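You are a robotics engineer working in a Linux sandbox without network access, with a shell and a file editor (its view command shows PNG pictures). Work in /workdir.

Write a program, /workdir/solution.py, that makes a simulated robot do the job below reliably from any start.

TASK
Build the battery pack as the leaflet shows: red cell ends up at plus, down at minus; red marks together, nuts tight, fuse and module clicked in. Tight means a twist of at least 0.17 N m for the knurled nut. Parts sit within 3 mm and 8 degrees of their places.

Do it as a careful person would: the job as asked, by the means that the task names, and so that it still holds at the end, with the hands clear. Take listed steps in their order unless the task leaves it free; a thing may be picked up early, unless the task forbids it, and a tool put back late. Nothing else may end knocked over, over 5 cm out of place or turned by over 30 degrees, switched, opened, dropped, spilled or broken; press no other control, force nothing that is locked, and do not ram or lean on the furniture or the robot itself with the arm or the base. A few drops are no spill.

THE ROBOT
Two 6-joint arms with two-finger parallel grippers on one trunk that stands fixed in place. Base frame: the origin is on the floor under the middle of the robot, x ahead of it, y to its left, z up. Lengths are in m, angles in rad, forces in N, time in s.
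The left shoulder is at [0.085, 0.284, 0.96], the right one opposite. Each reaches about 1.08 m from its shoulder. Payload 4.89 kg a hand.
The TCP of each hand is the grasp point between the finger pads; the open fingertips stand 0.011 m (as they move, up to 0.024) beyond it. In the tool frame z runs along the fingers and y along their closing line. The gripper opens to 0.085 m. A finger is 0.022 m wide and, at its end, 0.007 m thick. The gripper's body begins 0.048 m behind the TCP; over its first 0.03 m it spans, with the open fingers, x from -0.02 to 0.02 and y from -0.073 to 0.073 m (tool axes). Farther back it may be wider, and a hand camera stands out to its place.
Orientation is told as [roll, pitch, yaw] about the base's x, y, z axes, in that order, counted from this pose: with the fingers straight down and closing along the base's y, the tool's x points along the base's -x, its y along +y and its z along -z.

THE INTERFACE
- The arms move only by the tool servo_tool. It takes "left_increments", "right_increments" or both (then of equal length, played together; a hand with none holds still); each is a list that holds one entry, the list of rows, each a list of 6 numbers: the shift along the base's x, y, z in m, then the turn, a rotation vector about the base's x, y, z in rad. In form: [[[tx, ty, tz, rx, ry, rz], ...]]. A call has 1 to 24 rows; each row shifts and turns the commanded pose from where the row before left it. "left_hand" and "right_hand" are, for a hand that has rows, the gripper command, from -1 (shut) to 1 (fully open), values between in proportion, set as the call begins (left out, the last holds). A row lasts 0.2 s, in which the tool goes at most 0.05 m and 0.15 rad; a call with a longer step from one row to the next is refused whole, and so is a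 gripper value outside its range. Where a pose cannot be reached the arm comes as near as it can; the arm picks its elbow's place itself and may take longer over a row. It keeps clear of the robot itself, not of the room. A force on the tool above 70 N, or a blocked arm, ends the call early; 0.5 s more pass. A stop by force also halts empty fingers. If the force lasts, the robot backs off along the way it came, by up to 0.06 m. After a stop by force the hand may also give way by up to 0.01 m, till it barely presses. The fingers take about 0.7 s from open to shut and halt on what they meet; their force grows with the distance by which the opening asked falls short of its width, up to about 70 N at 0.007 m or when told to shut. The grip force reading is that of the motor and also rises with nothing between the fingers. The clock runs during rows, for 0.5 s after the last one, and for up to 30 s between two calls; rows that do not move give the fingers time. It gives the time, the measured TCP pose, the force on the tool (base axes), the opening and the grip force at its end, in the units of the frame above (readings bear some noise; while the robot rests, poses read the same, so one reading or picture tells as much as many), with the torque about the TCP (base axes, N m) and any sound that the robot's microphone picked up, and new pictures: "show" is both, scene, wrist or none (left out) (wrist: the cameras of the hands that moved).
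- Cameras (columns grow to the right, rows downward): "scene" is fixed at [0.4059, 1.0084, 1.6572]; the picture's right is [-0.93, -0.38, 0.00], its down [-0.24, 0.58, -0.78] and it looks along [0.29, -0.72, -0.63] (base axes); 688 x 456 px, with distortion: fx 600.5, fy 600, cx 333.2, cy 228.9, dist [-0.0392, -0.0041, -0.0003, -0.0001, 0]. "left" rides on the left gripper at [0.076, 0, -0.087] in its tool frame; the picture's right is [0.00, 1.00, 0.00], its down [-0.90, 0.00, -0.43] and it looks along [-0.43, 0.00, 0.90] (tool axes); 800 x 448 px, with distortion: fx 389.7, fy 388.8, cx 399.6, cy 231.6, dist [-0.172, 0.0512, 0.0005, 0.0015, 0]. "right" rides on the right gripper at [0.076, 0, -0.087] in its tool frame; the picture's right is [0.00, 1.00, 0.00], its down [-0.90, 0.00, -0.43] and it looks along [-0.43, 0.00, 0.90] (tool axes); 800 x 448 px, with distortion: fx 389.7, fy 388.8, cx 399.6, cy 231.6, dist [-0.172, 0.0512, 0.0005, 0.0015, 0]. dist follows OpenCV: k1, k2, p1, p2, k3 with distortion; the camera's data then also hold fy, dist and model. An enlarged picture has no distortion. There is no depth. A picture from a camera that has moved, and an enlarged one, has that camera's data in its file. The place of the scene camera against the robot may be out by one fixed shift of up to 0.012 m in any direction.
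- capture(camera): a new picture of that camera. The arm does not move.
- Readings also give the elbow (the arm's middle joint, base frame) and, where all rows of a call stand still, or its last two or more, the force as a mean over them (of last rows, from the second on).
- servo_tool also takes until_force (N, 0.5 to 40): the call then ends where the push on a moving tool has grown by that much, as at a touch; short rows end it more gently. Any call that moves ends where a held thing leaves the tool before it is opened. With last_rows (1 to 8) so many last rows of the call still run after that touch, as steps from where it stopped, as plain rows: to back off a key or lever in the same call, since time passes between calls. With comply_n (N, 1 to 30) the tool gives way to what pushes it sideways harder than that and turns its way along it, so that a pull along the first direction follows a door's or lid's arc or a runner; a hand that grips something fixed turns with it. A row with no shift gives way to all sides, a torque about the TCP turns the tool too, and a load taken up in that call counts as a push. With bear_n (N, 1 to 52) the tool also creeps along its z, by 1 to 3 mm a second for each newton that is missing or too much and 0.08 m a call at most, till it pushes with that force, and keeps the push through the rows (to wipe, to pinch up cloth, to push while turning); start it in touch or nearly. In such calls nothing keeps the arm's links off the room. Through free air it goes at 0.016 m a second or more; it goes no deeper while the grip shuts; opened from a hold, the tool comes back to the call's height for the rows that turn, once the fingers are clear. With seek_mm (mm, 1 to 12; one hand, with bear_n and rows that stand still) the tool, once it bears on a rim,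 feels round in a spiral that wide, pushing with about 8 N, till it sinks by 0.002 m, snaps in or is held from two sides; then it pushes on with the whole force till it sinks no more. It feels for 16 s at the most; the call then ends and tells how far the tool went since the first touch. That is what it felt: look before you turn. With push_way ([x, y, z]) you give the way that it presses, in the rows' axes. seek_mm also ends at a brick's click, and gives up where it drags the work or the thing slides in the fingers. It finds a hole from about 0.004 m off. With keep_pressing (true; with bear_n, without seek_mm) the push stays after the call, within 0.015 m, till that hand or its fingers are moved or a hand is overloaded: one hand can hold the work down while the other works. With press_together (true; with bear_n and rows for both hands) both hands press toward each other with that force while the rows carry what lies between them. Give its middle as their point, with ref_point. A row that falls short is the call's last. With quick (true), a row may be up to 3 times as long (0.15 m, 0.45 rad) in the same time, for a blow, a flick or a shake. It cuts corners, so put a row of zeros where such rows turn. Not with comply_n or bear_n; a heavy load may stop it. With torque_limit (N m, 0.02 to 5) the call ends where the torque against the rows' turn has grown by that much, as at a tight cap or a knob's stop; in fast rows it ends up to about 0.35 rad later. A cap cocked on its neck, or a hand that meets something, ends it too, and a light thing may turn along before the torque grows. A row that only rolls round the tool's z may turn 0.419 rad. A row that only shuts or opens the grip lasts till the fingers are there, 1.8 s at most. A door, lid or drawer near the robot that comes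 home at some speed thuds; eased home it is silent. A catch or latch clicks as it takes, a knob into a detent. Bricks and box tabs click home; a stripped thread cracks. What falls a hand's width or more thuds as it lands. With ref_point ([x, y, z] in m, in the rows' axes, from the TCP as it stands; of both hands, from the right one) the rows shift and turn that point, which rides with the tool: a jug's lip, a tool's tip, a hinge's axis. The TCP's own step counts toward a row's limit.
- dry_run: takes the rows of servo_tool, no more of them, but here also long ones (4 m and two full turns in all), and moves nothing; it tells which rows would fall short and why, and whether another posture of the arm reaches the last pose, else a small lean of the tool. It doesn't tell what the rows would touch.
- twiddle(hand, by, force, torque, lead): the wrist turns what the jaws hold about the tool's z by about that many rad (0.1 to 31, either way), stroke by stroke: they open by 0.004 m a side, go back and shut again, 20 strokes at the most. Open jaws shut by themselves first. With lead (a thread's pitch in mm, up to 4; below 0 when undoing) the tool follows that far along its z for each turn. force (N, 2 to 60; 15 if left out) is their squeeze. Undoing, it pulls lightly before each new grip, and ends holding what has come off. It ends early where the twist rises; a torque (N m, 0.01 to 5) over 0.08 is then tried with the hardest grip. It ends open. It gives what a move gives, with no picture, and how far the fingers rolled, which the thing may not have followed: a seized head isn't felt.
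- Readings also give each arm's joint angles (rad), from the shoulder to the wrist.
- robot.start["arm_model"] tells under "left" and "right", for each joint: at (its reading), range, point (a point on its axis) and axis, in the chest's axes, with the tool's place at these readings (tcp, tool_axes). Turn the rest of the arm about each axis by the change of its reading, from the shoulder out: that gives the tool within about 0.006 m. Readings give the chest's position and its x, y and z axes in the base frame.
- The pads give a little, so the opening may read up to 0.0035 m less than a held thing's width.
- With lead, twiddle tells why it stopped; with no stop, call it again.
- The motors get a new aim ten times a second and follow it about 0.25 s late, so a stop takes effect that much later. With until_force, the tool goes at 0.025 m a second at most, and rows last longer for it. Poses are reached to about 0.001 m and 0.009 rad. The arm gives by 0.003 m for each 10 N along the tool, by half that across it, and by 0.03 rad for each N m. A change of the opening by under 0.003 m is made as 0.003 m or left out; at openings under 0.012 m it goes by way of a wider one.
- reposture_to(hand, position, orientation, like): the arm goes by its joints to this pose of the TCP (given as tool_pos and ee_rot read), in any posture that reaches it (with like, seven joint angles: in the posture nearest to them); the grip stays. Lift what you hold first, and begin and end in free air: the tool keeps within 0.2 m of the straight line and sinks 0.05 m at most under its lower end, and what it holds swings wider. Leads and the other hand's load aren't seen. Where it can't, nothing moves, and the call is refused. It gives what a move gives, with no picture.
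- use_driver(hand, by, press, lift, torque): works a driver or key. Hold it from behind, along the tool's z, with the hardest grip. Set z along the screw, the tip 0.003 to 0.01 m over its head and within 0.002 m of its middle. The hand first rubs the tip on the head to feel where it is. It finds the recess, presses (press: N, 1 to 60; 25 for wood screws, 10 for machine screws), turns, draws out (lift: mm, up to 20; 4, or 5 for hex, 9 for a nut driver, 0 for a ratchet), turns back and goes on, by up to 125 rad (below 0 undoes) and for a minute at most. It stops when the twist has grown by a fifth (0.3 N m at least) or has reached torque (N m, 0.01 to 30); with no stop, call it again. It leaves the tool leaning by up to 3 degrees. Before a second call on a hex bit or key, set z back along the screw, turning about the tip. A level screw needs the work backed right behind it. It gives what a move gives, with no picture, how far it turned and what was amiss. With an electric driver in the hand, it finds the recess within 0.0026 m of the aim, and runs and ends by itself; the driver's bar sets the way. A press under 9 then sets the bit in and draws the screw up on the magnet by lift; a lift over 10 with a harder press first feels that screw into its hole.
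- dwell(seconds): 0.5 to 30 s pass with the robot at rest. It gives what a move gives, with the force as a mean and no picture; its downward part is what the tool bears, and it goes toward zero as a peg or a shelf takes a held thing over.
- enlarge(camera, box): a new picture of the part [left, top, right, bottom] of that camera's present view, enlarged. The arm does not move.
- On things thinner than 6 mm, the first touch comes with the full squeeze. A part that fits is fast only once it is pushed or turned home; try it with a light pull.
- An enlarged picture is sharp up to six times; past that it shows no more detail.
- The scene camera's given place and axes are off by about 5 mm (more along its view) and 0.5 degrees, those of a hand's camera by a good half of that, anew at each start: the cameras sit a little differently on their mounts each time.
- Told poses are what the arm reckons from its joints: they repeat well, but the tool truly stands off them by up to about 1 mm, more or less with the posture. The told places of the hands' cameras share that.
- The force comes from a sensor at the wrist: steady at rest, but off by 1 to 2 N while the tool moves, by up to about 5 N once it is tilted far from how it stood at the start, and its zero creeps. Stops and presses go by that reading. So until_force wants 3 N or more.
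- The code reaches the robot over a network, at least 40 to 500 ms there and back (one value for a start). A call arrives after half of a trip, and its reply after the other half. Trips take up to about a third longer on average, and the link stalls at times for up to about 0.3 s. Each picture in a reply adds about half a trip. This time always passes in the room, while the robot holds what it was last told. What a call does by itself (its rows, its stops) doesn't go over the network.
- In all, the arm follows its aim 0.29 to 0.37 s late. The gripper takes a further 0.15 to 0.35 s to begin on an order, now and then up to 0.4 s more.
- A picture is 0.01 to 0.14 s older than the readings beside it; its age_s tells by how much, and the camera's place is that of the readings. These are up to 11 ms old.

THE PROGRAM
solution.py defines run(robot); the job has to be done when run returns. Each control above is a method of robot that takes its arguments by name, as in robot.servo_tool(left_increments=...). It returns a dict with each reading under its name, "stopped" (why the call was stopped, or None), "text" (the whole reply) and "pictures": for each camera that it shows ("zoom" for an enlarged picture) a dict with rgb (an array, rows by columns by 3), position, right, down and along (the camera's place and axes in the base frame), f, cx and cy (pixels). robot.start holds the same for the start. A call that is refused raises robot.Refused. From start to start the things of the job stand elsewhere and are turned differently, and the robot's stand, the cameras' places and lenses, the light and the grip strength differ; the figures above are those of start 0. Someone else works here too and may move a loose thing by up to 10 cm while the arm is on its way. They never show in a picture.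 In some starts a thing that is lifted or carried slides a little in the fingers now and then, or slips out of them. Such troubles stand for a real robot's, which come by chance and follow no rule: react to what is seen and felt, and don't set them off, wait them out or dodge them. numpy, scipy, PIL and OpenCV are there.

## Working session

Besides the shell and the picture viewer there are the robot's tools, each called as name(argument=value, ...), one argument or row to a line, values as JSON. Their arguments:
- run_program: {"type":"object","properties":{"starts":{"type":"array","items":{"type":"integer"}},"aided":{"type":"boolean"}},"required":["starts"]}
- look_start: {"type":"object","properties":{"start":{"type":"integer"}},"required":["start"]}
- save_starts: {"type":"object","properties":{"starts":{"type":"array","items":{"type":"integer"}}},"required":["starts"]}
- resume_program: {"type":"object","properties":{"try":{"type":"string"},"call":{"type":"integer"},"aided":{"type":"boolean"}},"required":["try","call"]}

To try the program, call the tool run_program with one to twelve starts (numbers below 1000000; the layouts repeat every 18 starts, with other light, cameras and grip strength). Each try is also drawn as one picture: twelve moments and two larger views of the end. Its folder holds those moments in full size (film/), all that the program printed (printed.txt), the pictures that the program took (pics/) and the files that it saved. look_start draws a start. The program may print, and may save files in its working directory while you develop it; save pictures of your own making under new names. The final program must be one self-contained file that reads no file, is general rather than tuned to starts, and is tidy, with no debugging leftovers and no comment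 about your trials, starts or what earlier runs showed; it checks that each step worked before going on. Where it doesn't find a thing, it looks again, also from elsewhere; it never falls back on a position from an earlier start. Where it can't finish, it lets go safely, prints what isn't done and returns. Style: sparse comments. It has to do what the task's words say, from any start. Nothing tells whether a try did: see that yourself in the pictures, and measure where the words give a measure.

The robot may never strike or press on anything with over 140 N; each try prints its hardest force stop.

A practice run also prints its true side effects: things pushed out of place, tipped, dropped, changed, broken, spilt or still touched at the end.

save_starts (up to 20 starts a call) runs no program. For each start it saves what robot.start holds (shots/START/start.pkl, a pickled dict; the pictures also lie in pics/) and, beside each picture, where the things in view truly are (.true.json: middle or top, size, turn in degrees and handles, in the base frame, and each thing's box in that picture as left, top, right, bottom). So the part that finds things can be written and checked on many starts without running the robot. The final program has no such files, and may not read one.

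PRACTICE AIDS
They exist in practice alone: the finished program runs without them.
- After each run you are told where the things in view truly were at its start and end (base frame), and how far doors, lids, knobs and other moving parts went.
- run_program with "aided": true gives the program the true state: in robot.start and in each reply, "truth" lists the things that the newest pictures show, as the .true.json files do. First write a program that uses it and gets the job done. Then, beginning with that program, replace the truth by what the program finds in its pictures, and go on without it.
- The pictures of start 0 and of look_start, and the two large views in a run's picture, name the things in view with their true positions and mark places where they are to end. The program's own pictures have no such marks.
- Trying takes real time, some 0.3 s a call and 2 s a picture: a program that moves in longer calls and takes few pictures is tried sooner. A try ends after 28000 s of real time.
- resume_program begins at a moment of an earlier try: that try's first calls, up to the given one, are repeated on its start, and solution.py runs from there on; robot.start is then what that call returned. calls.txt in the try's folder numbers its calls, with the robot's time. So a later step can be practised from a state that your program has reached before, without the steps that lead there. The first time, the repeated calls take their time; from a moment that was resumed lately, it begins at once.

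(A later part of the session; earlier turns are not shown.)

```bash
cd /workdir; ls; wc -l src/*.py
```

```text
__pycache__
bp.py
corr1.pkl
data
dev.py
dev.sh
fits
harness.py
kin.py
lab.py
m1.py
m2.py
m3.py
mkdata.py
mont.py
pics
rect.py
runs
sf.py
shots
solution.py
src
start0
t1.py
t10.py
t11.py
t12.py
t13.py
t14.py
t15.py
t16.py
t17.py
t18.py
t19.py
t2.py
t3.py
t4.py
t5.py
t6.py
t7.py
t8.py
t9.py
tsurvey.py
  131 src/10_geometry.py
  162 src/20_parts.py
   55 src/25_holds.py
  176 src/30_vision.py
  288 src/35_find.py
  112 src/38_reach.py
  180 src/40_arm.py
  145 src/45_plan.py
  172 src/50_bench.py
  417 src/60_job.py
 1838 total
```

```bash
cd /workdir; cat src/60_job.py
```

```text
# ---------------------------------------------------------------- handling

Seat = namedtuple('Seat', 'label part pose rims short')
SQUEEZE, ATTEMPTS = 8, 6
SEATED, NUT_GRIP, NUT_TORQUE, PLUG_FORCE = 2.2 * MM, 2.5 * MM, 0.25, 50


def seats(plus_columns):
    """The leaflet's steps. rims: the heights over its seat at which a part must find its way in. short: how early it may be let go."""
    def seat(label, part, x, y, z, rims, short, over=np.eye(4)):
        return Seat(label, part, shift(x * MM, y * MM, z * MM) @ over, np.array(rims) * MM, short * MM)

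    cells = [seat(f'cell at x {x}, y {y}', CELL, x, y, 11, [24], 4, np.eye(4) if y in plus_columns else FLIPPED)
             for y in COLUMNS[::-1] for x in ROWS]
    return (cells + [seat(f'sleeve at y {y}', SLEEVE, 0, y, 13, [60], 40) for y in STUDS] + [seat('spacer', SPACER, 0, 0, 26, [34, 20], 15)]
            + [seat(f'guard at x {x}', GUARD, x, 0, 11, [24], 16) for x in SLOTS] + [seat('contact plate', PLATE, 0, 0, 46, [14], 0)]
            + [seat(f'nut at y {y}', NUT, 0, y, 57, [9], 9) for y in STUDS]
            + [seat('fuse', FUSE, 0, 21, 66, [12], 7), seat('module', MODULE, 0, -19, 66, [12], 7)])


class Job(Bench):
    clicked = visited = False

    def endings(self, planner, seat):
        """The grabs that suit the seat. A nut is tipped a little where no upright hand reaches its stud."""
        goal = self.pack @ seat.pose
        if seat.part is not NUT:
            return planner.grabs(goal, None, (3, 2), seat.short)
        outward = min((goal[:3, 3] - arm.base for arm in self.arms), key=np.linalg.norm)
        for tilt in (0, 3, 4.5, 6):
            tip = turn(unit(np.cross(outward, Z)), tilt)
            grabs = {key: grab._replace(twin=tip @ grab.twin) for key, grab in planner.grabs(goal @ tip, HOLDS[NUT][:2], (3, 2), seat.short).items()
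                     if grab.arm.solve(raised(goal @ tip @ grab.twin @ grab.hold.pose, HOVER))[1] < 2}
            if grabs:
                break
        return grabs

    def choose(self, seat, things):
        """Of these loose parts the one that is easiest to bring to the seat, and the first leg of its way."""
        options = []
        for relaying in (False, True):
            for thing in things:
                planner = Planner(seat.part, self.arms, self.pack, self.terrain(thing))
                start = planner.grabs(thing.pose, short=seat.short * (distance(thing.pose, self.pack @ seat.pose) < 0.015))
                end = self.endings(planner, seat) if start else {}
                leg = planner.relay(start, end, thing.pose[:3, 3]) if relaying and end else planner.link(start, end, None)
                if leg:
                    options.append((leg, thing, planner))
            if options:
                return min(options, key=lambda option: option[0].cost)
        raise Trouble(f'no {seat.part.name} can be brought to its place')

    def lift_for(self, tool, cloud, least, without):
        return max(self.terrain(without).rise(apply(tool, cloud), WIDE) + HEADROOM, least)

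    def close_on(self, arm, thing, hold):
        arm.set_opening(hold.width - SQUEEZE)
        note('closed', arm.opening, arm.read('grasp_force'), arm.read('force'))
        if not hold.width - 4.5 < arm.opening < hold.width + 2:
            raise Trouble(f'the fingers missed the {thing.part.name}')
        arm.held, arm.hold, arm.grasp = thing, hold, inverse(arm.pose) @ thing.pose
        arm.grasp = shift(y=(inverse(hold.pose) - arm.grasp)[1, 3]) @ arm.grasp

    def pick(self, thing, grab):
        arm, hold = grab.arm, grab.hold
        thing.pose = thing.pose @ grab.twin
        lift = self.lift_for(thing.pose @ hold.pose, hand_cloud(OPEN, round(hold.width)), HOVER, thing)
        self.go(arm, raised(thing.pose @ hold.pose, lift))
        if not self.confirm(thing, arm.look()):
            raise Trouble(f'the {thing.part.name} is not where it was')
        tool = raised(thing.pose @ hold.pose, grab.short)
        arm.follow([raised(tool, lift - grab.short)] * 2, grab.opening)
        if arm.feel(tool):
            note('touched', between(arm.pose, tool) / MM)
            if distance(arm.pose, tool) > 4 * MM:
                raise Trouble(f'the fingers met something on the way to the {thing.part.name}')
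            arm.line(raised(arm.pose, 1.5 * MM))
        self.close_on(arm, thing, hold)
        arm.line(raised(arm.pose, self.lift_for(arm.pose, arm.cloud(), 0.02, thing)), 0.02)

    def regard(self, arm, view, others=()):
        """Measures how the held part sits in the fingers, where it may have slid."""
        part, tool = arm.held.part, arm.pose
        axes, spread = tool[:3, :3], (1.5, 0.5, 1.5, 1, 2, 1)
        offsets = np.array(grid_of(np.arange(-10, 10.1, 0.4), (-0.4, 0, 0.4), [0])) * MM @ axes.T
        pose, quality = track(part.pieces, tool @ arm.grasp, [view], (0.8, *spread[1:]), axes, others)
        guesses = [scan(part.pieces, tool @ shift(z=slid * MM) @ turn(Y, tilt) @ arm.grasp, [view], offsets, others)
                   for slid in np.arange(-3, 10, 1.5) for tilt in (-25, -18, -12, -8, -4.5, -2, 0, 2, 4.5, 8, 12, 18, 25)]
        fits = [fit(part.pieces, guess, [view], spread, 1.5 * MM, axes, others) for _, guess in sorted(guesses, key=lambda entry: -entry[0])[:8]]
        slid = max(fits, key=lambda entry: entry[1] - 8 * distance(entry[0], pose))
        note('  steady', quality, between(arm.grasp, inverse(tool) @ pose) / MM, 'slid', slid[1], between(arm.grasp, inverse(tool) @ slid[0]) / MM)
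        if slid[1] > quality + 0.1:
            pose, quality = slid
        if quality < 0.25:
            raise Trouble(f'the {part.name} is not in the fingers as it was')
        arm.grasp = inverse(tool) @ pose

    def hand_over(self, giver, taker, meeting):
        a, b, thing = giver.arm, taker.arm, giver.arm.held
        terrain = self.terrain()
        if distance(a.pose, b.pose) > 0.2 and b.side * (b.pose - meeting.pose)[1, 3] < 0.22:
            self.park(b)
        a.travel(a.route(meeting.pose @ inverse(a.grasp), terrain, b))
        thing.pose = a.pose @ a.grasp @ meeting.twin
        b.travel(b.route(thing.pose @ taker.hold.pose @ shift(z=-0.06), terrain, a))
        others = [(finger_pieces(a.opening * MM), a.pose)]
        thing.pose, quality = fit(thing.part.pieces, thing.pose, [b.look()], (3, 3, 3, 3, 3, 3), 5 * MM, others=others)
        note('handover', round(quality, 2), between(a.pose @ a.grasp @ meeting.twin, thing.pose) / MM)
        if quality < 0.25:
            raise Trouble(f'the {thing.part.name} is not in the fingers as it was')
        tool = thing.pose @ taker.hold.pose
        b.follow([tool @ shift(z=-0.06)] * 2, taker.hold.width + 2 * PASSING_GAP)
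        if b.feel(tool) and distance(b.pose, tool) > 3 * MM:
            raise Trouble('the hands met')
        self.close_on(b, thing, taker.hold)
        a.held = None
        a.set_opening(giver.hold.width + 2 * PASSING_GAP)
        a.line(a.pose @ shift(z=-0.08))

    def locate_pack(self, view, pack, others=()):
        """Where the pack is as this picture has it; by the contact plate once that is on."""
        part, place = next((entry for entry in self.built if entry[0] is PLATE), (HOLDER, np.eye(4)))
        others = [*others, *[(built.pieces, pack @ pose) for built, pose in self.built if built is not part]]
        pose, quality = track(part.pieces, pack @ place, [view], (1.2, 1.2, 0.7, 0.1, 0.1, 0.3), others=others)
        note('pack', round(quality, 2), between(self.pack @ place, pose) / MM)
        return pose @ inverse(place) if quality > 0.35 else pack

    def align(self, grab, seat):
        """Brings the held part just over its seat. Gives the tool's pose with the part home."""
        arm, thing, pack = grab.arm, grab.arm.held, self.pack
        home = pack @ seat.pose @ grab.twin @ inverse(arm.grasp)
        lift = self.lift_for(home, np.vstack([arm.cloud(), hand_cloud(OPEN, round(grab.hold.width))]), HOVER, thing)
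        self.go(arm, raised(home, lift))
        for height in (lift, seat.rims[0] + 4 * MM):
            if height < lift and arm.feel(raised(home, height)):
                raise Trouble(f'the {thing.part.name} met something on its way down')
            view = arm.look()
            self.regard(arm, view, self.fixed())
            if thing.part is NUT:
                square = inverse(grab.hold.pose)
                if angle(arm.grasp[:3, 2], square[:3, 2]) > 6:
                    raise Trouble('the nut sits askew in the fingers')
                arm.grasp = shift(*(arm.grasp - square)[:3, 3]) @ square
            pack = self.locate_pack(view, pack, [(thing.part.pieces, arm.pose @ arm.grasp)])
            home = pack @ seat.pose @ grab.twin @ inverse(arm.grasp)
            arm.settle(raised(home, height))
        note('aligned', between(arm.pose, raised(home, height)) / MM)
        return home

    def sink(self, arm, home, seat, depth):
        """Lowers the held part till it is this far from home, feeling for the way in wherever it bears on a rim."""
        past_rims = seat.rims[-1] - 5 * MM
        for _ in range(3):
            touched = arm.feel(raised(arm.aim, depth - between(home, arm.pose)[2] - 3.5 * MM * (not depth)), 10, step=0.004)
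            note('sunk', touched, depth / MM, between(home, arm.pose) / MM, arm.read('force'), arm.read('torque') * 10)
            height = before = between(home, arm.pose)[2]
            if height > depth + 2.5 * MM:
                height = between(home, arm.push(10, comply_n=2)[0])[2]
            if height > max(before - 2 * MM, depth + 2.5 * MM, past_rims):
                height = between(home, arm.push(8, seek_mm=3)[0])[2]
                note('seek', between(home, arm.pose) / MM)
            if height < max(depth + 2.5 * MM, min(depth + 6 * MM, past_rims)):
                return
            if height > before - 2 * MM:
                break
        raise Trouble(f'the {arm.held.part.name} does not go in')

    def release(self, arm, opening):
        thing = arm.held
        thing.pose, arm.held = arm.pose @ arm.grasp, None
        arm.set_opening(opening)
        arm.line(raised(arm.pose, self.lift_for(arm.pose, hand_cloud(OPEN, round(opening)), 0.04, None)), 0.02)

    def sighting(self, seat, view):
        """The pose of the part on or over its seat, in the pack's frame; None if the picture does not show it there."""
        part, views = seat.part, [view]
        pack = self.locate_pack(view, self.pack, [(part.pieces, self.pack @ seat.pose)])
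        others = [(HOLDER.pieces, pack)] + [(built.pieces, pack @ pose) for built, pose in self.built]
        offsets = np.arange(-1.2 * MM, seat.rims[0] + 3 * MM, 0.4 * MM)[:, None] * Z
        pose = scan(part.pieces, pack @ seat.pose, views, offsets, others)[1]
        if part is CELL:
            top = pose[:3, 3] + circle(0, 0, 7.5, 34) * MM
            red_up = sample(colour_map(view, 'red'), view.project(top)).mean() > 0.3
            pose = pose if red_up == (pose[2, 2] > 0) else pose @ FLIPPED
        pose, quality = fit(part.pieces, pose, views, (0.5, 0.5, 3, 2, 2, 1), 1.5 * MM, others=others)
        worth = likeness(part, pose, quality, views, others)
        note('seated', round(quality, 2), round(worth, 2), between(pack @ seat.pose, pose) / MM)
        return inverse(pack) @ pose if worth > (0.4 if part.probes else 0.33) else None

    def inspect(self, seat):
        """Like sighting, from other sides."""
        looming = Thing(seat.part, raised(self.pack @ seat.pose, seat.rims[0]))
        self.loose.append(looming)
        views = self.close_ups(apply(self.pack, seat.pose[:3, 3]) + 0.02 * Z, 0.09, 2, looming)
        self.loose.remove(looming)
        return next((pose for view in views if (pose := self.sighting(seat, view)) is not None), None)

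    def press(self, seat, force):
        """Presses a part down with the shut fingertips. Gives how far above its seat it stays."""
        top = apply(self.pack, np.r_[seat.pose[:2, 3], apply(seat.pose, seat.part.cloud)[:, 2].max()])
        stands = []
        for arm, yaw, lean in itertools.product(self.arms, range(0, 360, 90), (0, 8, -8, 16, -16)):
            tool = pointing(top, yaw, lean) @ shift(-8 * MM * np.sign(lean), 0, -fingertip(0))
            stands.append((arm.solve(raised(tool, HOVER))[1] + abs(lean) / 8 + 5 * distance(arm.pose, tool)
                           + np.linalg.norm(between(arm.pose, tool)[3:]) / 10, arm, tool))
        _, arm, tool = min(stands, key=lambda stand: stand[0])
        self.go(arm, raised(tool, HOVER))
        arm.set_opening(0)
        arm.feel(raised(tool, -3 * MM), 5)
        note('press touch', between(tool, arm.pose) / MM, arm.read('force'))
        loaded, _ = arm.push(force, 2 + force // 5, comply_n=2)
        note('pressed', between(tool, loaded) / MM)
        arm.line(raised(tool, HOVER), 0.02)
        return between(tool, loaded)[2]

    def run_down(self, arm, grip):
        """Turns the nut that has just met its stud most of the way down, in long strokes."""
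        width = arm.hold.width
        arm.feel(raised(arm.aim, -6 * MM), 4, step=0.003)
        arm.line(raised(arm.pose, -1.5 * MM))
        arm.held = None
        for stroke in range(5):
            stopped = arm.roll(1, width - 3 if stroke else None, torque_limit=0.1)
            note('stroke', between(grip, arm.pose)[:3] / MM, arm.read('force'), arm.read('torque') * 1000, arm.opening, arm.read('grasp_force'), stopped)
            if arm.opening < width - 2:
                raise Trouble('the nut is not on its stud')
            arm.roll(-1, width + 5)
            arm.follow([raised(grip, 1.5 * MM), grip])
            if stopped:
                break

    def tighten(self, arm, grip):
        for _ in range(6):
            reply = arm.link.call('twiddle', hand=arm.name, by=9, torque=NUT_TORQUE, lead=1.0)
            arm.aim = arm.pose
            note('twiddle', between(grip, arm.pose)[:3] / MM, arm.opening, reply['stopped'], odd_text(reply))
            if reply['stopped']:
                break
            arm.line(shift(*between(arm.aim, grip)[:3]) @ arm.aim)
        arm.line(raised(arm.pose, HOVER), 0.02)
        if 'torque asked' not in str(reply['stopped']):
            raise Trouble('the nut does not come tight')

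    def retighten(self, seat):
        grabs = self.endings(Planner(NUT, self.arms, self.pack, Terrain(self.pack, self.fixed())), seat)
        if not grabs:
            raise Trouble('the nut is out of reach')
        grab = min(grabs.values(), key=lambda grab: grab.cost)
        arm, place = grab.arm, raised(seat.pose, NUT_GRIP) @ grab.twin @ grab.hold.pose
        self.go(arm, raised(self.pack @ place, HOVER - NUT_GRIP))
        grip = self.locate_pack(arm.look(), self.pack) @ place
        if arm.feel(grip, opening=grab.hold.width + 8):
            raise Trouble('the fingers met something on the way to the nut')
        self.tighten(arm, grip)

    def install(self, grab, seat):
        arm, thing, width = grab.arm, grab.arm.held, grab.hold.width
        if seat.part is NUT:
            wound = turn(Z, -arm.roll_left(self.pack @ seat.pose @ grab.twin @ grab.hold.pose, -1))
            grab = grab._replace(twin=grab.twin @ grab.hold.pose @ wound @ inverse(grab.hold.pose))
        self.visited = True
        home = self.align(grab, seat)
        if seat.part is NUT:
            self.sink(arm, home, seat, 5.3 * MM)
            grip = raised(home @ arm.grasp @ grab.hold.pose, NUT_GRIP)
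            self.run_down(arm, grip)
            self.tighten(arm, grip)
        elif seat.part in PLUGS:
            self.sink(arm, home, seat, 7.5 * MM)
            loaded, heard = arm.push(PLUG_FORCE, 12, comply_n=3)
            note('plugged', between(home, loaded) / MM, heard)
            if between(home, loaded)[2] > 5 * MM and not heard:
                raise Trouble(f'the {seat.part.name} does not go in')
            self.clicked = bool(heard)
            self.release(arm, width + 4)
        else:
            self.sink(arm, home, seat, grab.short)
            self.release(arm, grab.opening)
        self.loose.remove(thing)
        return arm

    def set_down(self, grab, goal):
        arm, thing = grab.arm, grab.arm.held
        tool = goal @ grab.twin @ inverse(arm.grasp)
        lift = self.lift_for(tool, np.vstack([arm.cloud(), hand_cloud(OPEN, round(grab.hold.width))]), HOVER, thing)
        self.go(arm, raised(tool, lift))
        self.regard(arm, arm.look())
        tool = goal @ grab.twin @ inverse(arm.grasp)
        arm.line(raised(tool, lift))
        arm.feel(raised(tool, -3 * MM))
        note('set down', between(tool, arm.pose) / MM)
        if between(tool, arm.pose)[2] > 5 * MM:
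            raise Trouble(f'the {thing.part.name} met something on its way down')
        self.release(arm, grab.opening)
        if not self.confirm(thing, arm.look()):
            raise Trouble(f'the {thing.part.name} did not stay where it was put')

    def bring(self, seat, things):
        """Takes one of these parts to the seat, setting it down on the way if need be. Gives the arm that did so."""
        for _ in range(4):
            leg, thing, planner = self.choose(seat, things)
            note('plan', seat.label, show(thing.pose), round(leg.cost, 2), [(g.arm.name, g.hold.lean, g.opening, round(g.short / MM, 1)) for g in leg.grabs],
                 leg.goal is not None and show(leg.goal))
            self.pick(thing, leg.grabs[0])
            for giver, taker in zip(leg.grabs, leg.grabs[1:]):
                if giver.arm is not taker.arm:
                    self.hand_over(giver, taker, planner.meeting(giver, taker))
            if leg.goal is None:
                return self.install(leg.grabs[-1], seat)
            self.set_down(leg.grabs[-1], leg.goal)
            things = [thing]
        raise Trouble(f'the {seat.part.name} cannot be turned the right way')

    def back_off(self, arm):
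        if distance(arm.pose, self.other(arm).pose) < 0.07 and arm.held is None:
            arm.line(arm.pose @ shift(z=-0.08))
        elif (lift := self.lift_for(arm.pose, arm.cloud(), 0, None)) > 0:
            arm.line(raised(arm.pose, max(lift, 0.02)), 0.01)

    def put_aside(self, arm):
        """Sets what the hand holds on an open stretch of the mat."""
        thing = arm.held
        planner = Planner(thing.part, [arm], self.pack, self.terrain())
        poses = list(planner.free_poses(arm.pose[:3, 3]))
        ways = [(grab.cost, pose @ grab.twin @ inverse(arm.grasp)) for pose in poses for grab in planner.grabs(pose, [arm.hold]).values()]
        upright = shift(*(poses[0] @ inverse(arm.grasp))[:3, 3] - arm.pose[:3, 3]) @ arm.pose
        tool = min(ways, key=lambda way: way[0])[1] if ways else arm.within_reach(upright)
        self.go(arm, raised(tool, self.lift_for(tool, arm.cloud(), HOVER, None)))
        arm.feel(raised(tool, -0.03))
        self.release(arm, arm.hold.width + 14)

    def let_go(self):
        """Empties both hands safely, wherever they were stopped."""
        for arm in self.arms:
            if arm.held and (arm.opening < max(arm.hold.width - 4.5, 1) or arm.held is self.other(arm).held):
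                arm.held = None
        for arm in sorted(self.arms, key=lambda arm: arm.held is not None):
            if arm.held is None and arm.opening < OPEN - 3:
                arm.set_opening(arm.opening + 6)
            self.back_off(arm)
            if arm.held:
                self.put_aside(arm)

    def is_home(self, seat, pose):
        """Whether the part seen at this pose sits as it should, after a press if it stands high or cannot be judged by eye."""
        if pose[2, 2] * seat.pose[2, 2] < 0:
            return False
        height = pose[2, 3] - seat.pose[2, 3]
        unsure = seat.part is GUARD or seat.part in PLUGS and not self.clicked
        if seat.part not in PLAIN and (unsure or height > SEATED):
            height = self.press(seat, PLUG_FORCE if seat.part in PLUGS else 12)
        return height < SEATED

    def attempt(self, seat, again):
        strays = []
        if again:
            self.let_go()
            self.surveyed = self.clicked = False
            pose = self.inspect(seat) if self.visited else None
            if pose is not None and seat.part is NUT:
                self.retighten(seat)
                pose = self.inspect(seat)
            if pose is not None and self.is_home(seat, pose):
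                return
            strays = [] if pose is None else [Thing(seat.part, self.pack @ pose)]
        if not self.surveyed:
            self.survey(strays)
        arm = self.bring(seat, strays or [thing for thing in self.loose if thing.part is seat.part])
        pose = self.sighting(seat, arm.look())
        if pose is None:
            pose = self.inspect(seat)
        if pose is None or not self.is_home(seat, pose):
            raise Trouble(f'the {seat.part.name} does not sit in its place')

    def achieve(self, seat):
        self.visited = False
        for count in range(ATTEMPTS):
            try:
                self.attempt(seat, count > 0)
                self.built.append((seat.part, seat.pose))
                return
            except Trouble as trouble:
                print(f'{seat.label}: {trouble}')
        raise Trouble(f'the {seat.label} could not be put in')

    def prepare(self):
        for arm in self.arms:
            if arm.opening < OPEN - 3:
                arm.set_opening(OPEN)
        self.find_holder()
        for arm in self.arms:
            self.calibrate(arm)

    def withdraw(self):
        for _ in range(3):
            try:
                self.let_go()
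                for arm in self.arms:
                    self.park(arm)
                return
            except Trouble as trouble:
                print(f'clearing the hands: {trouble}')


def run(robot):
    job = Job(robot)
    try:
        job.prepare()
        for seat in seats(job.plus_columns):
            job.achieve(seat)
    except Trouble as trouble:
        print(f'Giving up: {trouble}.')
    job.withdraw()
    undone = [seat.label for seat in seats(job.plus_columns)[len(job.built):]]
    print('Not done: ' + '; '.join(undone) + '.' if undone else 'The battery pack is built.')
```

```bash
cd /workdir; cat src/10_geometry.py src/20_parts.py src/25_holds.py
```

```text
"""Builds the battery pack: cells, sleeves, spacer, guards, contact plate, nuts, fuse and module."""
import copy
import functools
import itertools
from collections import namedtuple

import cv2
import numpy as np
from scipy import ndimage
from scipy.spatial import ConvexHull, cKDTree
from scipy.spatial.transform import Rotation

MM = 0.001
X, Y, Z = np.eye(3)
HANDS = ('left', 'right')


# ---------------------------------------------------------------- poses (4 x 4 matrices)

def unit(v):
    return v / np.linalg.norm(v)


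def shift(x=0.0, y=0.0, z=0.0):
    T = np.eye(4)
    T[:3, 3] = x, y, z
    return T


def turn(axis, degrees):
    T = np.eye(4)
    T[:3, :3] = Rotation.from_rotvec(np.radians(degrees) * np.asarray(axis, float)).as_matrix()
    return T


def frame(origin, x, z):
    T = np.eye(4)
    T[:3, 2] = unit(z)
    T[:3, 1] = unit(np.cross(z, x))
    T[:3, 0] = np.cross(T[:3, 1], T[:3, 2])
    T[:3, 3] = origin
    return T


def inverse(T):
    out = np.eye(4)
    out[:3, :3] = T[:3, :3].T
    out[:3, 3] = -T[:3, :3].T @ T[:3, 3]
    return out


def apply(T, points):
    return points @ T[:3, :3].T + T[:3, 3]


def nudge(T, step):
    """T shifted by step[:3] and turned about its own origin by step[3:], both in the outer axes."""
    out = T.copy()
    out[:3, :3] = Rotation.from_rotvec(step[3:]).as_matrix() @ T[:3, :3]
    out[:3, 3] += step[:3]
    return out


def between(A, B):
    return np.r_[B[:3, 3] - A[:3, 3], Rotation.from_matrix(B[:3, :3] @ A[:3, :3].T).as_rotvec()]


def distance(A, B):
    return np.linalg.norm(A[:3, 3] - B[:3, 3])


def angle(a, b):
    return np.degrees(np.arccos(np.clip(unit(a) @ unit(b), -1, 1)))


def heading(v):
    return np.degrees(np.arctan2(v[1], v[0]))


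# ---------------------------------------------------------------- shapes (sizes in mm)

class Piece:
    """A convex solid, or a flat marking that shows from the side it faces. A solid hides nothing within its slack."""

    def __init__(self, points, colour=None, facing=None, slack=0.5):
        self.points = np.asarray(points, float) * MM
        self.colour, self.facing, self.slack, self.planes = colour, facing, slack * MM, None
        self.centre = self.points.mean(0)
        self.radius = np.linalg.norm(self.points - self.centre, axis=1).max()
        if facing is None:
            self.planes = np.unique(ConvexHull(self.points).equations.round(6), axis=0)

    def gap(self, points):
        return (points @ self.planes[:, :3].T + self.planes[:, 3]).max(-1)

    def hides(self, eye, points):
        start = self.planes[:, :3] @ eye + self.planes[:, 3] + self.slack
        end = points @ self.planes[:, :3].T + self.planes[:, 3] + self.slack
        with np.errstate(divide='ignore', invalid='ignore'):
            cut = start / (start - end)
        enter = np.where((start > 0) & (end <= 0), cut, 0).max(1)
        leave = np.where((start <= 0) & (end > 0), cut, 1).min(1)
        return (enter < leave) & ~((start > 0) & (end > 0)).any(1)


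def box(x, y, z, colour=None, bevel=0.0, slack=0.5):
    corners = np.array(list(itertools.product(x, y, z)), float)
    inward = np.sign(corners.mean(0) - corners) * bevel
    return Piece(np.vstack([corners + inward * keep for keep in 1 - np.eye(3)]), colour, slack=slack)


def circle(x, y, radius, z, sides=28):
    a = np.arange(sides) * 2 * np.pi / sides
    return np.c_[x + radius * np.cos(a), y + radius * np.sin(a), np.full(sides, z)]


def rod(x, y, radius, z, colour=None, bevel=0.0, sides=28):
    rings = [(radius - bevel, z[0]), (radius, z[0] + bevel), (radius, z[1] - bevel), (radius - bevel, z[1])]
    return Piece(np.vstack([circle(x, y, r, h, sides) for r, h in dict.fromkeys(rings)]), colour)


def disc(x, y, radius, z, colour, facing=Z):
    return Piece(circle(x, y, radius, z), colour, facing)


def patch(x, y, z, colour):
    return Piece([(a, b, z) for a in x for b in y], colour, Z)


def around(middle, half):
    return middle - half, middle + half


# ---------------------------------------------------------------- the kit (mm; the holder's top middle is the pack's origin)

MAT, TABLE = -28, -38
BOARD = (-179, 200), (-380, 380)
BENCH = (-195, 215), (-520, 560)
ROWS, COLUMNS, STUDS, SLOTS = (22, -22), (39, 13, -13, -39), (68, -68), (40, -40)
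PLUS_COLUMNS = 39, -13


def surface(pieces, spacing=3 * MM):
    points = []
    for piece in pieces:
        if piece.planes is None:
            continue
        low, high = piece.points.min(0), piece.points.max(0)
        grid = np.stack(np.meshgrid(*[np.linspace(a, b, int((b - a) / spacing) + 2) for a, b in zip(low, high)]), -1).reshape(-1, 3)
        gap = piece.gap(grid)
        grid, gap = grid[np.abs(gap) < spacing * 0.6], gap[np.abs(gap) < spacing * 0.6]
        normal = piece.planes[(grid @ piece.planes[:, :3].T + piece.planes[:, 3]).argmax(1), :3]
        points.append(grid - normal * gap[:, None])
    return np.vstack(points)


class Part:
    """pieces: its model. rests: how it may be found lying. settings: how it may be set down.
    probes: (colour, points) to find it by. twins: the turns that leave it looking the same."""

    def __init__(self, name, pieces, rests=(), settings=(), probes=(), twins=(np.eye(4),), round_=False):
        self.name, self.pieces, self.rests, self.settings = name, pieces, rests, settings
        self.twins, self.round = list(twins), round_
        self.probes = [(colour, np.array(points, float) * MM) for colour, points in probes]
        self.cloud = surface(pieces)
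        self.corners = self.cloud[ConvexHull(self.cloud).vertices]
        self.radius = np.linalg.norm(self.cloud, axis=1).max()


def grid_of(x, y, z):
    return list(itertools.product(x, y, z))


def rest(height, tilt=0):
    return shift(z=height * MM) @ turn(Y, tilt)


def bored(radius, half, bore):
    ends = [(half, Z), (-half, -Z)]
    return [rod(0, 0, radius, (-half, half), 'any', 0.65)] + [disc(0, 0, r, z, 'any', way) for z, way in ends for r in (radius - 0.65, bore)]


def holder_pieces():
    pieces = [box((-47, 47), (-82, 82), (MAT, 0)), patch((-47, 47), (-82, 82), 0, 'any'), patch((-38, -22), (61, 79), 0, 'red')]
    pieces += [rod(0, y, 3, (0, 60), sides=12) for y in STUDS]
    pieces += [patch(around(x, 1.75), (-50.2, 50.2), 0, 'dark') for x in SLOTS]
    pieces += [disc(x, y, 12, 0, 'dark') for x in ROWS for y in COLUMNS]
    pieces += [patch((-1.8, 1.8), around(y, 7.6), 0, 'light') for y in COLUMNS]
    return pieces + [patch(x, around(y, 1.8), 0, 'light') for y in PLUS_COLUMNS for x in ((-7.6, -1.8), (1.8, 7.6))]


def fitting_pieces():
    pieces = [rod(x, y, 15.8, (MAT, MAT + 12), sides=12) for x in (-70, -130) for y in (155, 210, 265, 320)]
    for y in (155, 215, 270, 320):
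        pieces += [rod(-5, y, 7.8, (MAT, MAT + 4), sides=12), rod(-5, y, 2.4, (MAT, MAT + 14), sides=6)]
    pieces += [box((-136, -114), around(y, half), (MAT, MAT + 14)) for y, half in ((40, 20), (-40, 22))]
    pieces += [box((-38, 38), around(y, 4.5), (MAT, MAT + 10)) for y in (87, -87)]
    pieces += [box(around(x, 4.5), (-64, 64), (MAT, MAT + 10)) for x in (52, -52)]
    pieces += [box(x, around(y, 2), (MAT, MAT + 8)) for x in ((-35, 45), (-152, -72)) for y in (-205, -255)]
    return pieces + [box((73, 87), around(y + d, 6), (MAT, MAT + 14)) for y in (-165, -295) for d in (-33, 33)]


def plate_pieces():
    pieces = [box((-47, 47), (-82, 82), (0, 5), 'green'), box((-14.2, 14.2), (-38, 38), (5, 20)),
              patch((-14.2, 14.2), (-38, 38), 20, 'any'), box((25, 41), (-75, -57), (5, 12.5), 'yellow', 1.5),
              patch((-40, -24), (59, 77), 5, 'red'), patch((-1.6, 1.6), around(21, 10.15), 20, 'dark'),
              patch((-2.55, 2.55), around(-19, 12.15), 20, 'dark')]
    return pieces + [patch(around(x, 8.1), around(y, 21.1), 5, 'orange') for x in (28, -28) for y in (26, -26)]


def spacer_pieces():
    pieces = [box((-37.1, 37.1), (-56.1, 56.1), (0, 6.1), 'blue', slack=1.6), box((-6, 6), (-35, 35), (5, 18), None, 1.4),
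              patch((-4.6, 4.6), (-33.6, 33.6), 18, 'any')]
    for side in (1, -1):
        pieces += [box((-13.1, 13.1), (side * 56, side * 80.1), (0, 6.1), 'blue'), box((-13, 13), (side * 54, side * 58), (-0.7, 6.8)),
                   rod(0, side * 68, 7.4, (6, 19), 'any', 1), disc(0, side * 68, 3.4, 18.7, 'dark')]
    return pieces + [disc(x, y, 11.25, 4.8, 'any') for x in ROWS for y in COLUMNS]


def guard_pieces():
    """The sheet, and its corners as lines of their own: edge-on, nothing else tells how it is held."""
    corners = [box((-1, 1), around(y, 0.02), around(z, 0.02), 'any') for y in (50, -50) for z in (34.2, -34.2)]
    return [box((-1.5, 1.5), (-50, 50), (-35, 35), 'yellow'), *corners]


def blade(thick, wide):
    return Piece([(x, side * y, z) for x in (-thick, thick) for side in (1, -1) for y, z in ((wide, 0), (wide, -10.5), (wide - 1.5, -12))], 'any')


HALF_TURN = np.eye(4), turn(Z, 180)
ROUND = [turn(Z, a) for a in range(0, 360, 15)]
ROUND_AND_OVER = ROUND + [T @ turn(X, 180) for T in ROUND]

FITTINGS = Part('fittings', fitting_pieces())
HOLDER = Part('holder', holder_pieces(), [rest(-MAT)], (),
              [('red', grid_of((-34, -26), (65, 75), [0])), ('dark', grid_of((-34, 0, 34), (-75, -58, 56), [0])),
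               ('light', grid_of([0], COLUMNS, [0]))])
CELL = Part('cell', [rod(0, 0, 10.7, (25.8, 34), 'red', 0.8), rod(0, 0, 10.7, (-25.8, 25.8), 'green'), rod(0, 0, 10.7, (-34.8, -25.8), 'any', 0.8),
                     rod(0, 0, 4.1, (34, 35.1), 'light'), disc(0, 0, 7.8, -35.2, 'light', -Z)],
            [rest(35), rest(10.5, 90), rest(35, 180)], [rest(35), rest(10.5, 90), rest(35, 180)],
            [('cell', grid_of([0], [0], (20, 8, -8, -20))), ('red', circle(0, 0, 6.5, 32, 6))], ROUND, True)
SLEEVE = Part('sleeve', bored(7.5, 13, 4.3), [rest(13), rest(7.5, 90)], [rest(13), rest(7.5, 90)], (), ROUND_AND_OVER, True)
NUT = Part('nut', bored(11.5, 6, 4.1), [rest(6), rest(11.5, 90), rest(10, 22), rest(10, 42)], [rest(6), rest(11.5, 90)], (), ROUND_AND_OVER, True)
SPACER = Part('spacer', spacer_pieces(), [rest(6)], [rest(0)],
              [('blue', grid_of([0], (-76, -50, -25, 0, 25, 50, 76), [6]) + grid_of((-32, 32), (-52, -26, 0, 26, 52), [6])),
               ('not blue', grid_of((-22, 22), (-68, -39, -13, 13, 39, 68), [6]))], HALF_TURN)
GUARD = Part('guard', guard_pieces(), [rest(38), rest(1.5, 90)], [rest(1.5, 90)],
             [('yellow', grid_of([0], (-45, -15, 15, 45), (-15, 8, 31))),
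              ('not yellow', grid_of([0], (-56, 56), (-15, 8, 31)) + grid_of([0], (-30, 0, 30), (-42, 42)))],
             [A @ B for A in HALF_TURN for B in (np.eye(4), turn(X, 180))])
PLATE = Part('plate', plate_pieces(), [rest(7)], [rest(0)],
             [('green', grid_of((-42, -12, 12), (-76, -54), [5]) + grid_of((-12, 12, 42), (54, 76), [5]) + grid_of((-42, 42), (-25, 0, 25), [5])),
              ('orange', grid_of((-30, 30), (-42, -12, 12, 42), [5])), ('red', grid_of((-35, -29), (64, 72), [5]))])
FUSE = Part('fuse', [box((-5, 5), (-14.5, 14.5), (0, 21), 'orange', 1.8), blade(1.5, 10)], [rest(5, 90)], [rest(5, 90)],
            [('orange', grid_of([0], (-11.5, 11.5), (3, 10.5, 18))), ('pale', grid_of([0], (-6, 0, 6), (-5, -9))),
             ('not orange', grid_of([0], (-20, 20), (4, 17)) + grid_of([0], (-9, 9), (-6, 26)))])
MODULE = Part('module', [box((-6, 6), (-17, 17), (8, 32), 'purple', 1.8), box((-6, 6), (-15, 15), (0, 8), 'any', 1), blade(2, 12)],
              [rest(6, 90)], [rest(6, 90)],
              [('purple', grid_of([0], (-14, 14), (11, 20, 29))), ('pale', grid_of([0], (-8, 0, 8), (2, -8))),
               ('not purple', grid_of([0], (-23, 23), (12, 28)) + grid_of([0], (-10, 10), (1, 38)))])


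# ---------------------------------------------------------------- the gripper

OPEN = 85


def fingertip(opening):
    return 0.0243 - 0.0572 * (1 - np.sqrt(1 - ((opening / 2 - 0.005) / 0.0572) ** 2))


def gripper_boxes(opening, shut_to=None):
    """Boxes (low and high corners, tool frame) round the hand while its opening goes to shut_to."""
    wide, narrow = opening / MM / 2, (opening if shut_to is None else shut_to) / MM / 2
    tip, back = fingertip(2 * narrow * MM) / MM, fingertip(opening) / MM
    finger = [(11, narrow, wide + 7, back - 38, tip), (8, narrow + 7, wide + 13, back - 38, tip - 5),
              (19.5, narrow, wide + 14, back - 52, tip - 38), (14, narrow + 13, wide + 31, back - 56, tip - 37),
              (19.5, 0.75 * narrow, max(wide + 32, 50), back - 70, tip - 54)]
    boxes = [((-x, min(s * a, s * b), z0), (x, max(s * a, s * b), z1)) for x, a, b, z0, z1 in finger for s in (1, -1)]
    boxes += [((-20, -64 - wide / 4, -100), (20, 64 + wide / 4, -48)), ((-38, -38, -170), (38, 38, -98)),
              ((-58, -17, -121), (-30, 17, -83)), ((30, -15, -126), (100, 15, -80))]
    return np.array(boxes) * MM


def finger_pieces(opening):
    return [box(*(corners / MM + [[-0.7], [0.7]]).T) for corners in gripper_boxes(opening)[:10]]


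def finger_strips(opening):
    """The grey flanks of the fingertips, which face the hand's camera."""
    half, tip = opening / MM / 2, fingertip(opening) / MM
    return [Piece(grid_of([10.8], (side * (half + 1.8), side * (half + 6.95)), (tip - 35.4, tip - 1.3)), 'light', X) for side in (1, -1)]
PLAIN, PLUGS = (SLEEVE, NUT), (FUSE, MODULE)


@functools.cache
def hand_cloud(opening, shut_to):
    boxes = gripper_boxes(opening * MM, shut_to * MM)
    points = [surface([box(*(corners / MM).T)], 4 * MM) for corners in boxes]
    return np.vstack(points).astype(np.float32)


class Hold:
    """A way to hold a part: the tool's pose in its frame, leaning about the closing line."""

    def __init__(self, width, lean, x, z, cost=0.0, over=False, about=np.eye(4), passing=False):
        self.width, self.lean, self.passing = width, lean, passing
        self.cost = cost + (lean / 60) ** 2 * (not passing)
        self.pose = (about @ shift(x * MM, 0, z * MM) @ turn(Y, 180 - lean) @ turn(Z, 180 * over)
                     @ shift(z=-fingertip(width * MM)))


def leaning_holds(width, leans, low, half=np.inf, cost=0.0, about=np.eye(4)):
    """Holds whose pads reach down to low along the part's axis, and less than half past that axis."""
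    holds = []
    for lean in leans:
        sin, cos = np.sin(np.radians(lean)), np.cos(np.radians(lean))
        x = 6 * sin if lean < 40 else min(6 * sin, half - 1.3 - 11 * cos)
        holds += [Hold(width, lean, x, low + 11 * abs(sin), cost, over, about) for over in (False, True)]
    return holds


def side_holds(width, x, heights, cost=1.0, passing=False):
    return [Hold(width, 90, x, z, cost + abs(z) / 50, over, passing=passing) for z in heights for over in (False, True)]


def blade_holds(width, half, middle):
    holds = side_holds(width, half - 1.3, [middle - 3])
    for lean, over in itertools.product((30, 45, 60), (False, True)):
        sin, cos = np.sin(np.radians(lean)), np.cos(np.radians(lean))
        holds.append(Hold(width, lean, half - 1.1 - 11 * cos, middle + (lean - 45) / 5 - 11 * sin, 0, over))
    return holds


ACROSS, FLIPPED = turn(Z, 90), turn(X, 180)
LEANS = 0, 15, 30, 45, 60
HOLDS = {
    CELL: (leaning_holds(21, LEANS, 15, 10.5) + leaning_holds(21, LEANS, 15, 10.5, about=FLIPPED)
           + side_holds(21, 6, [0], passing=True) + side_holds(21, 6, [-23, 23])),
    SLEEVE: leaning_holds(15, LEANS[:2], -2, 7.5) + leaning_holds(15, LEANS[2:], -7, 7.5) + side_holds(15, 5, [0]),
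    NUT: leaning_holds(23, [0], -3.5) + leaning_holds(23, LEANS[1:], -4.8, 11.5) + side_holds(23, 6, [0]),
    SPACER: leaning_holds(74, LEANS[:3], -3, about=ACROSS) + leaning_holds(12, LEANS[:4], 8, cost=1, about=ACROSS),
    GUARD: (leaning_holds(3, LEANS[:4], 22, about=ACROSS)
            + [Hold(70, 0, y, 0.5, 1, over, turn(Y, 90) @ ACROSS, True) for y in (-32, 32) for over in (False, True)]),
    PLATE: leaning_holds(28.4, (0, 15, -15, 30, -30, 45, -45), 7, about=ACROSS),
    FUSE: blade_holds(29, 5, 13),
    MODULE: blade_holds(34, 6, 27),
}
```

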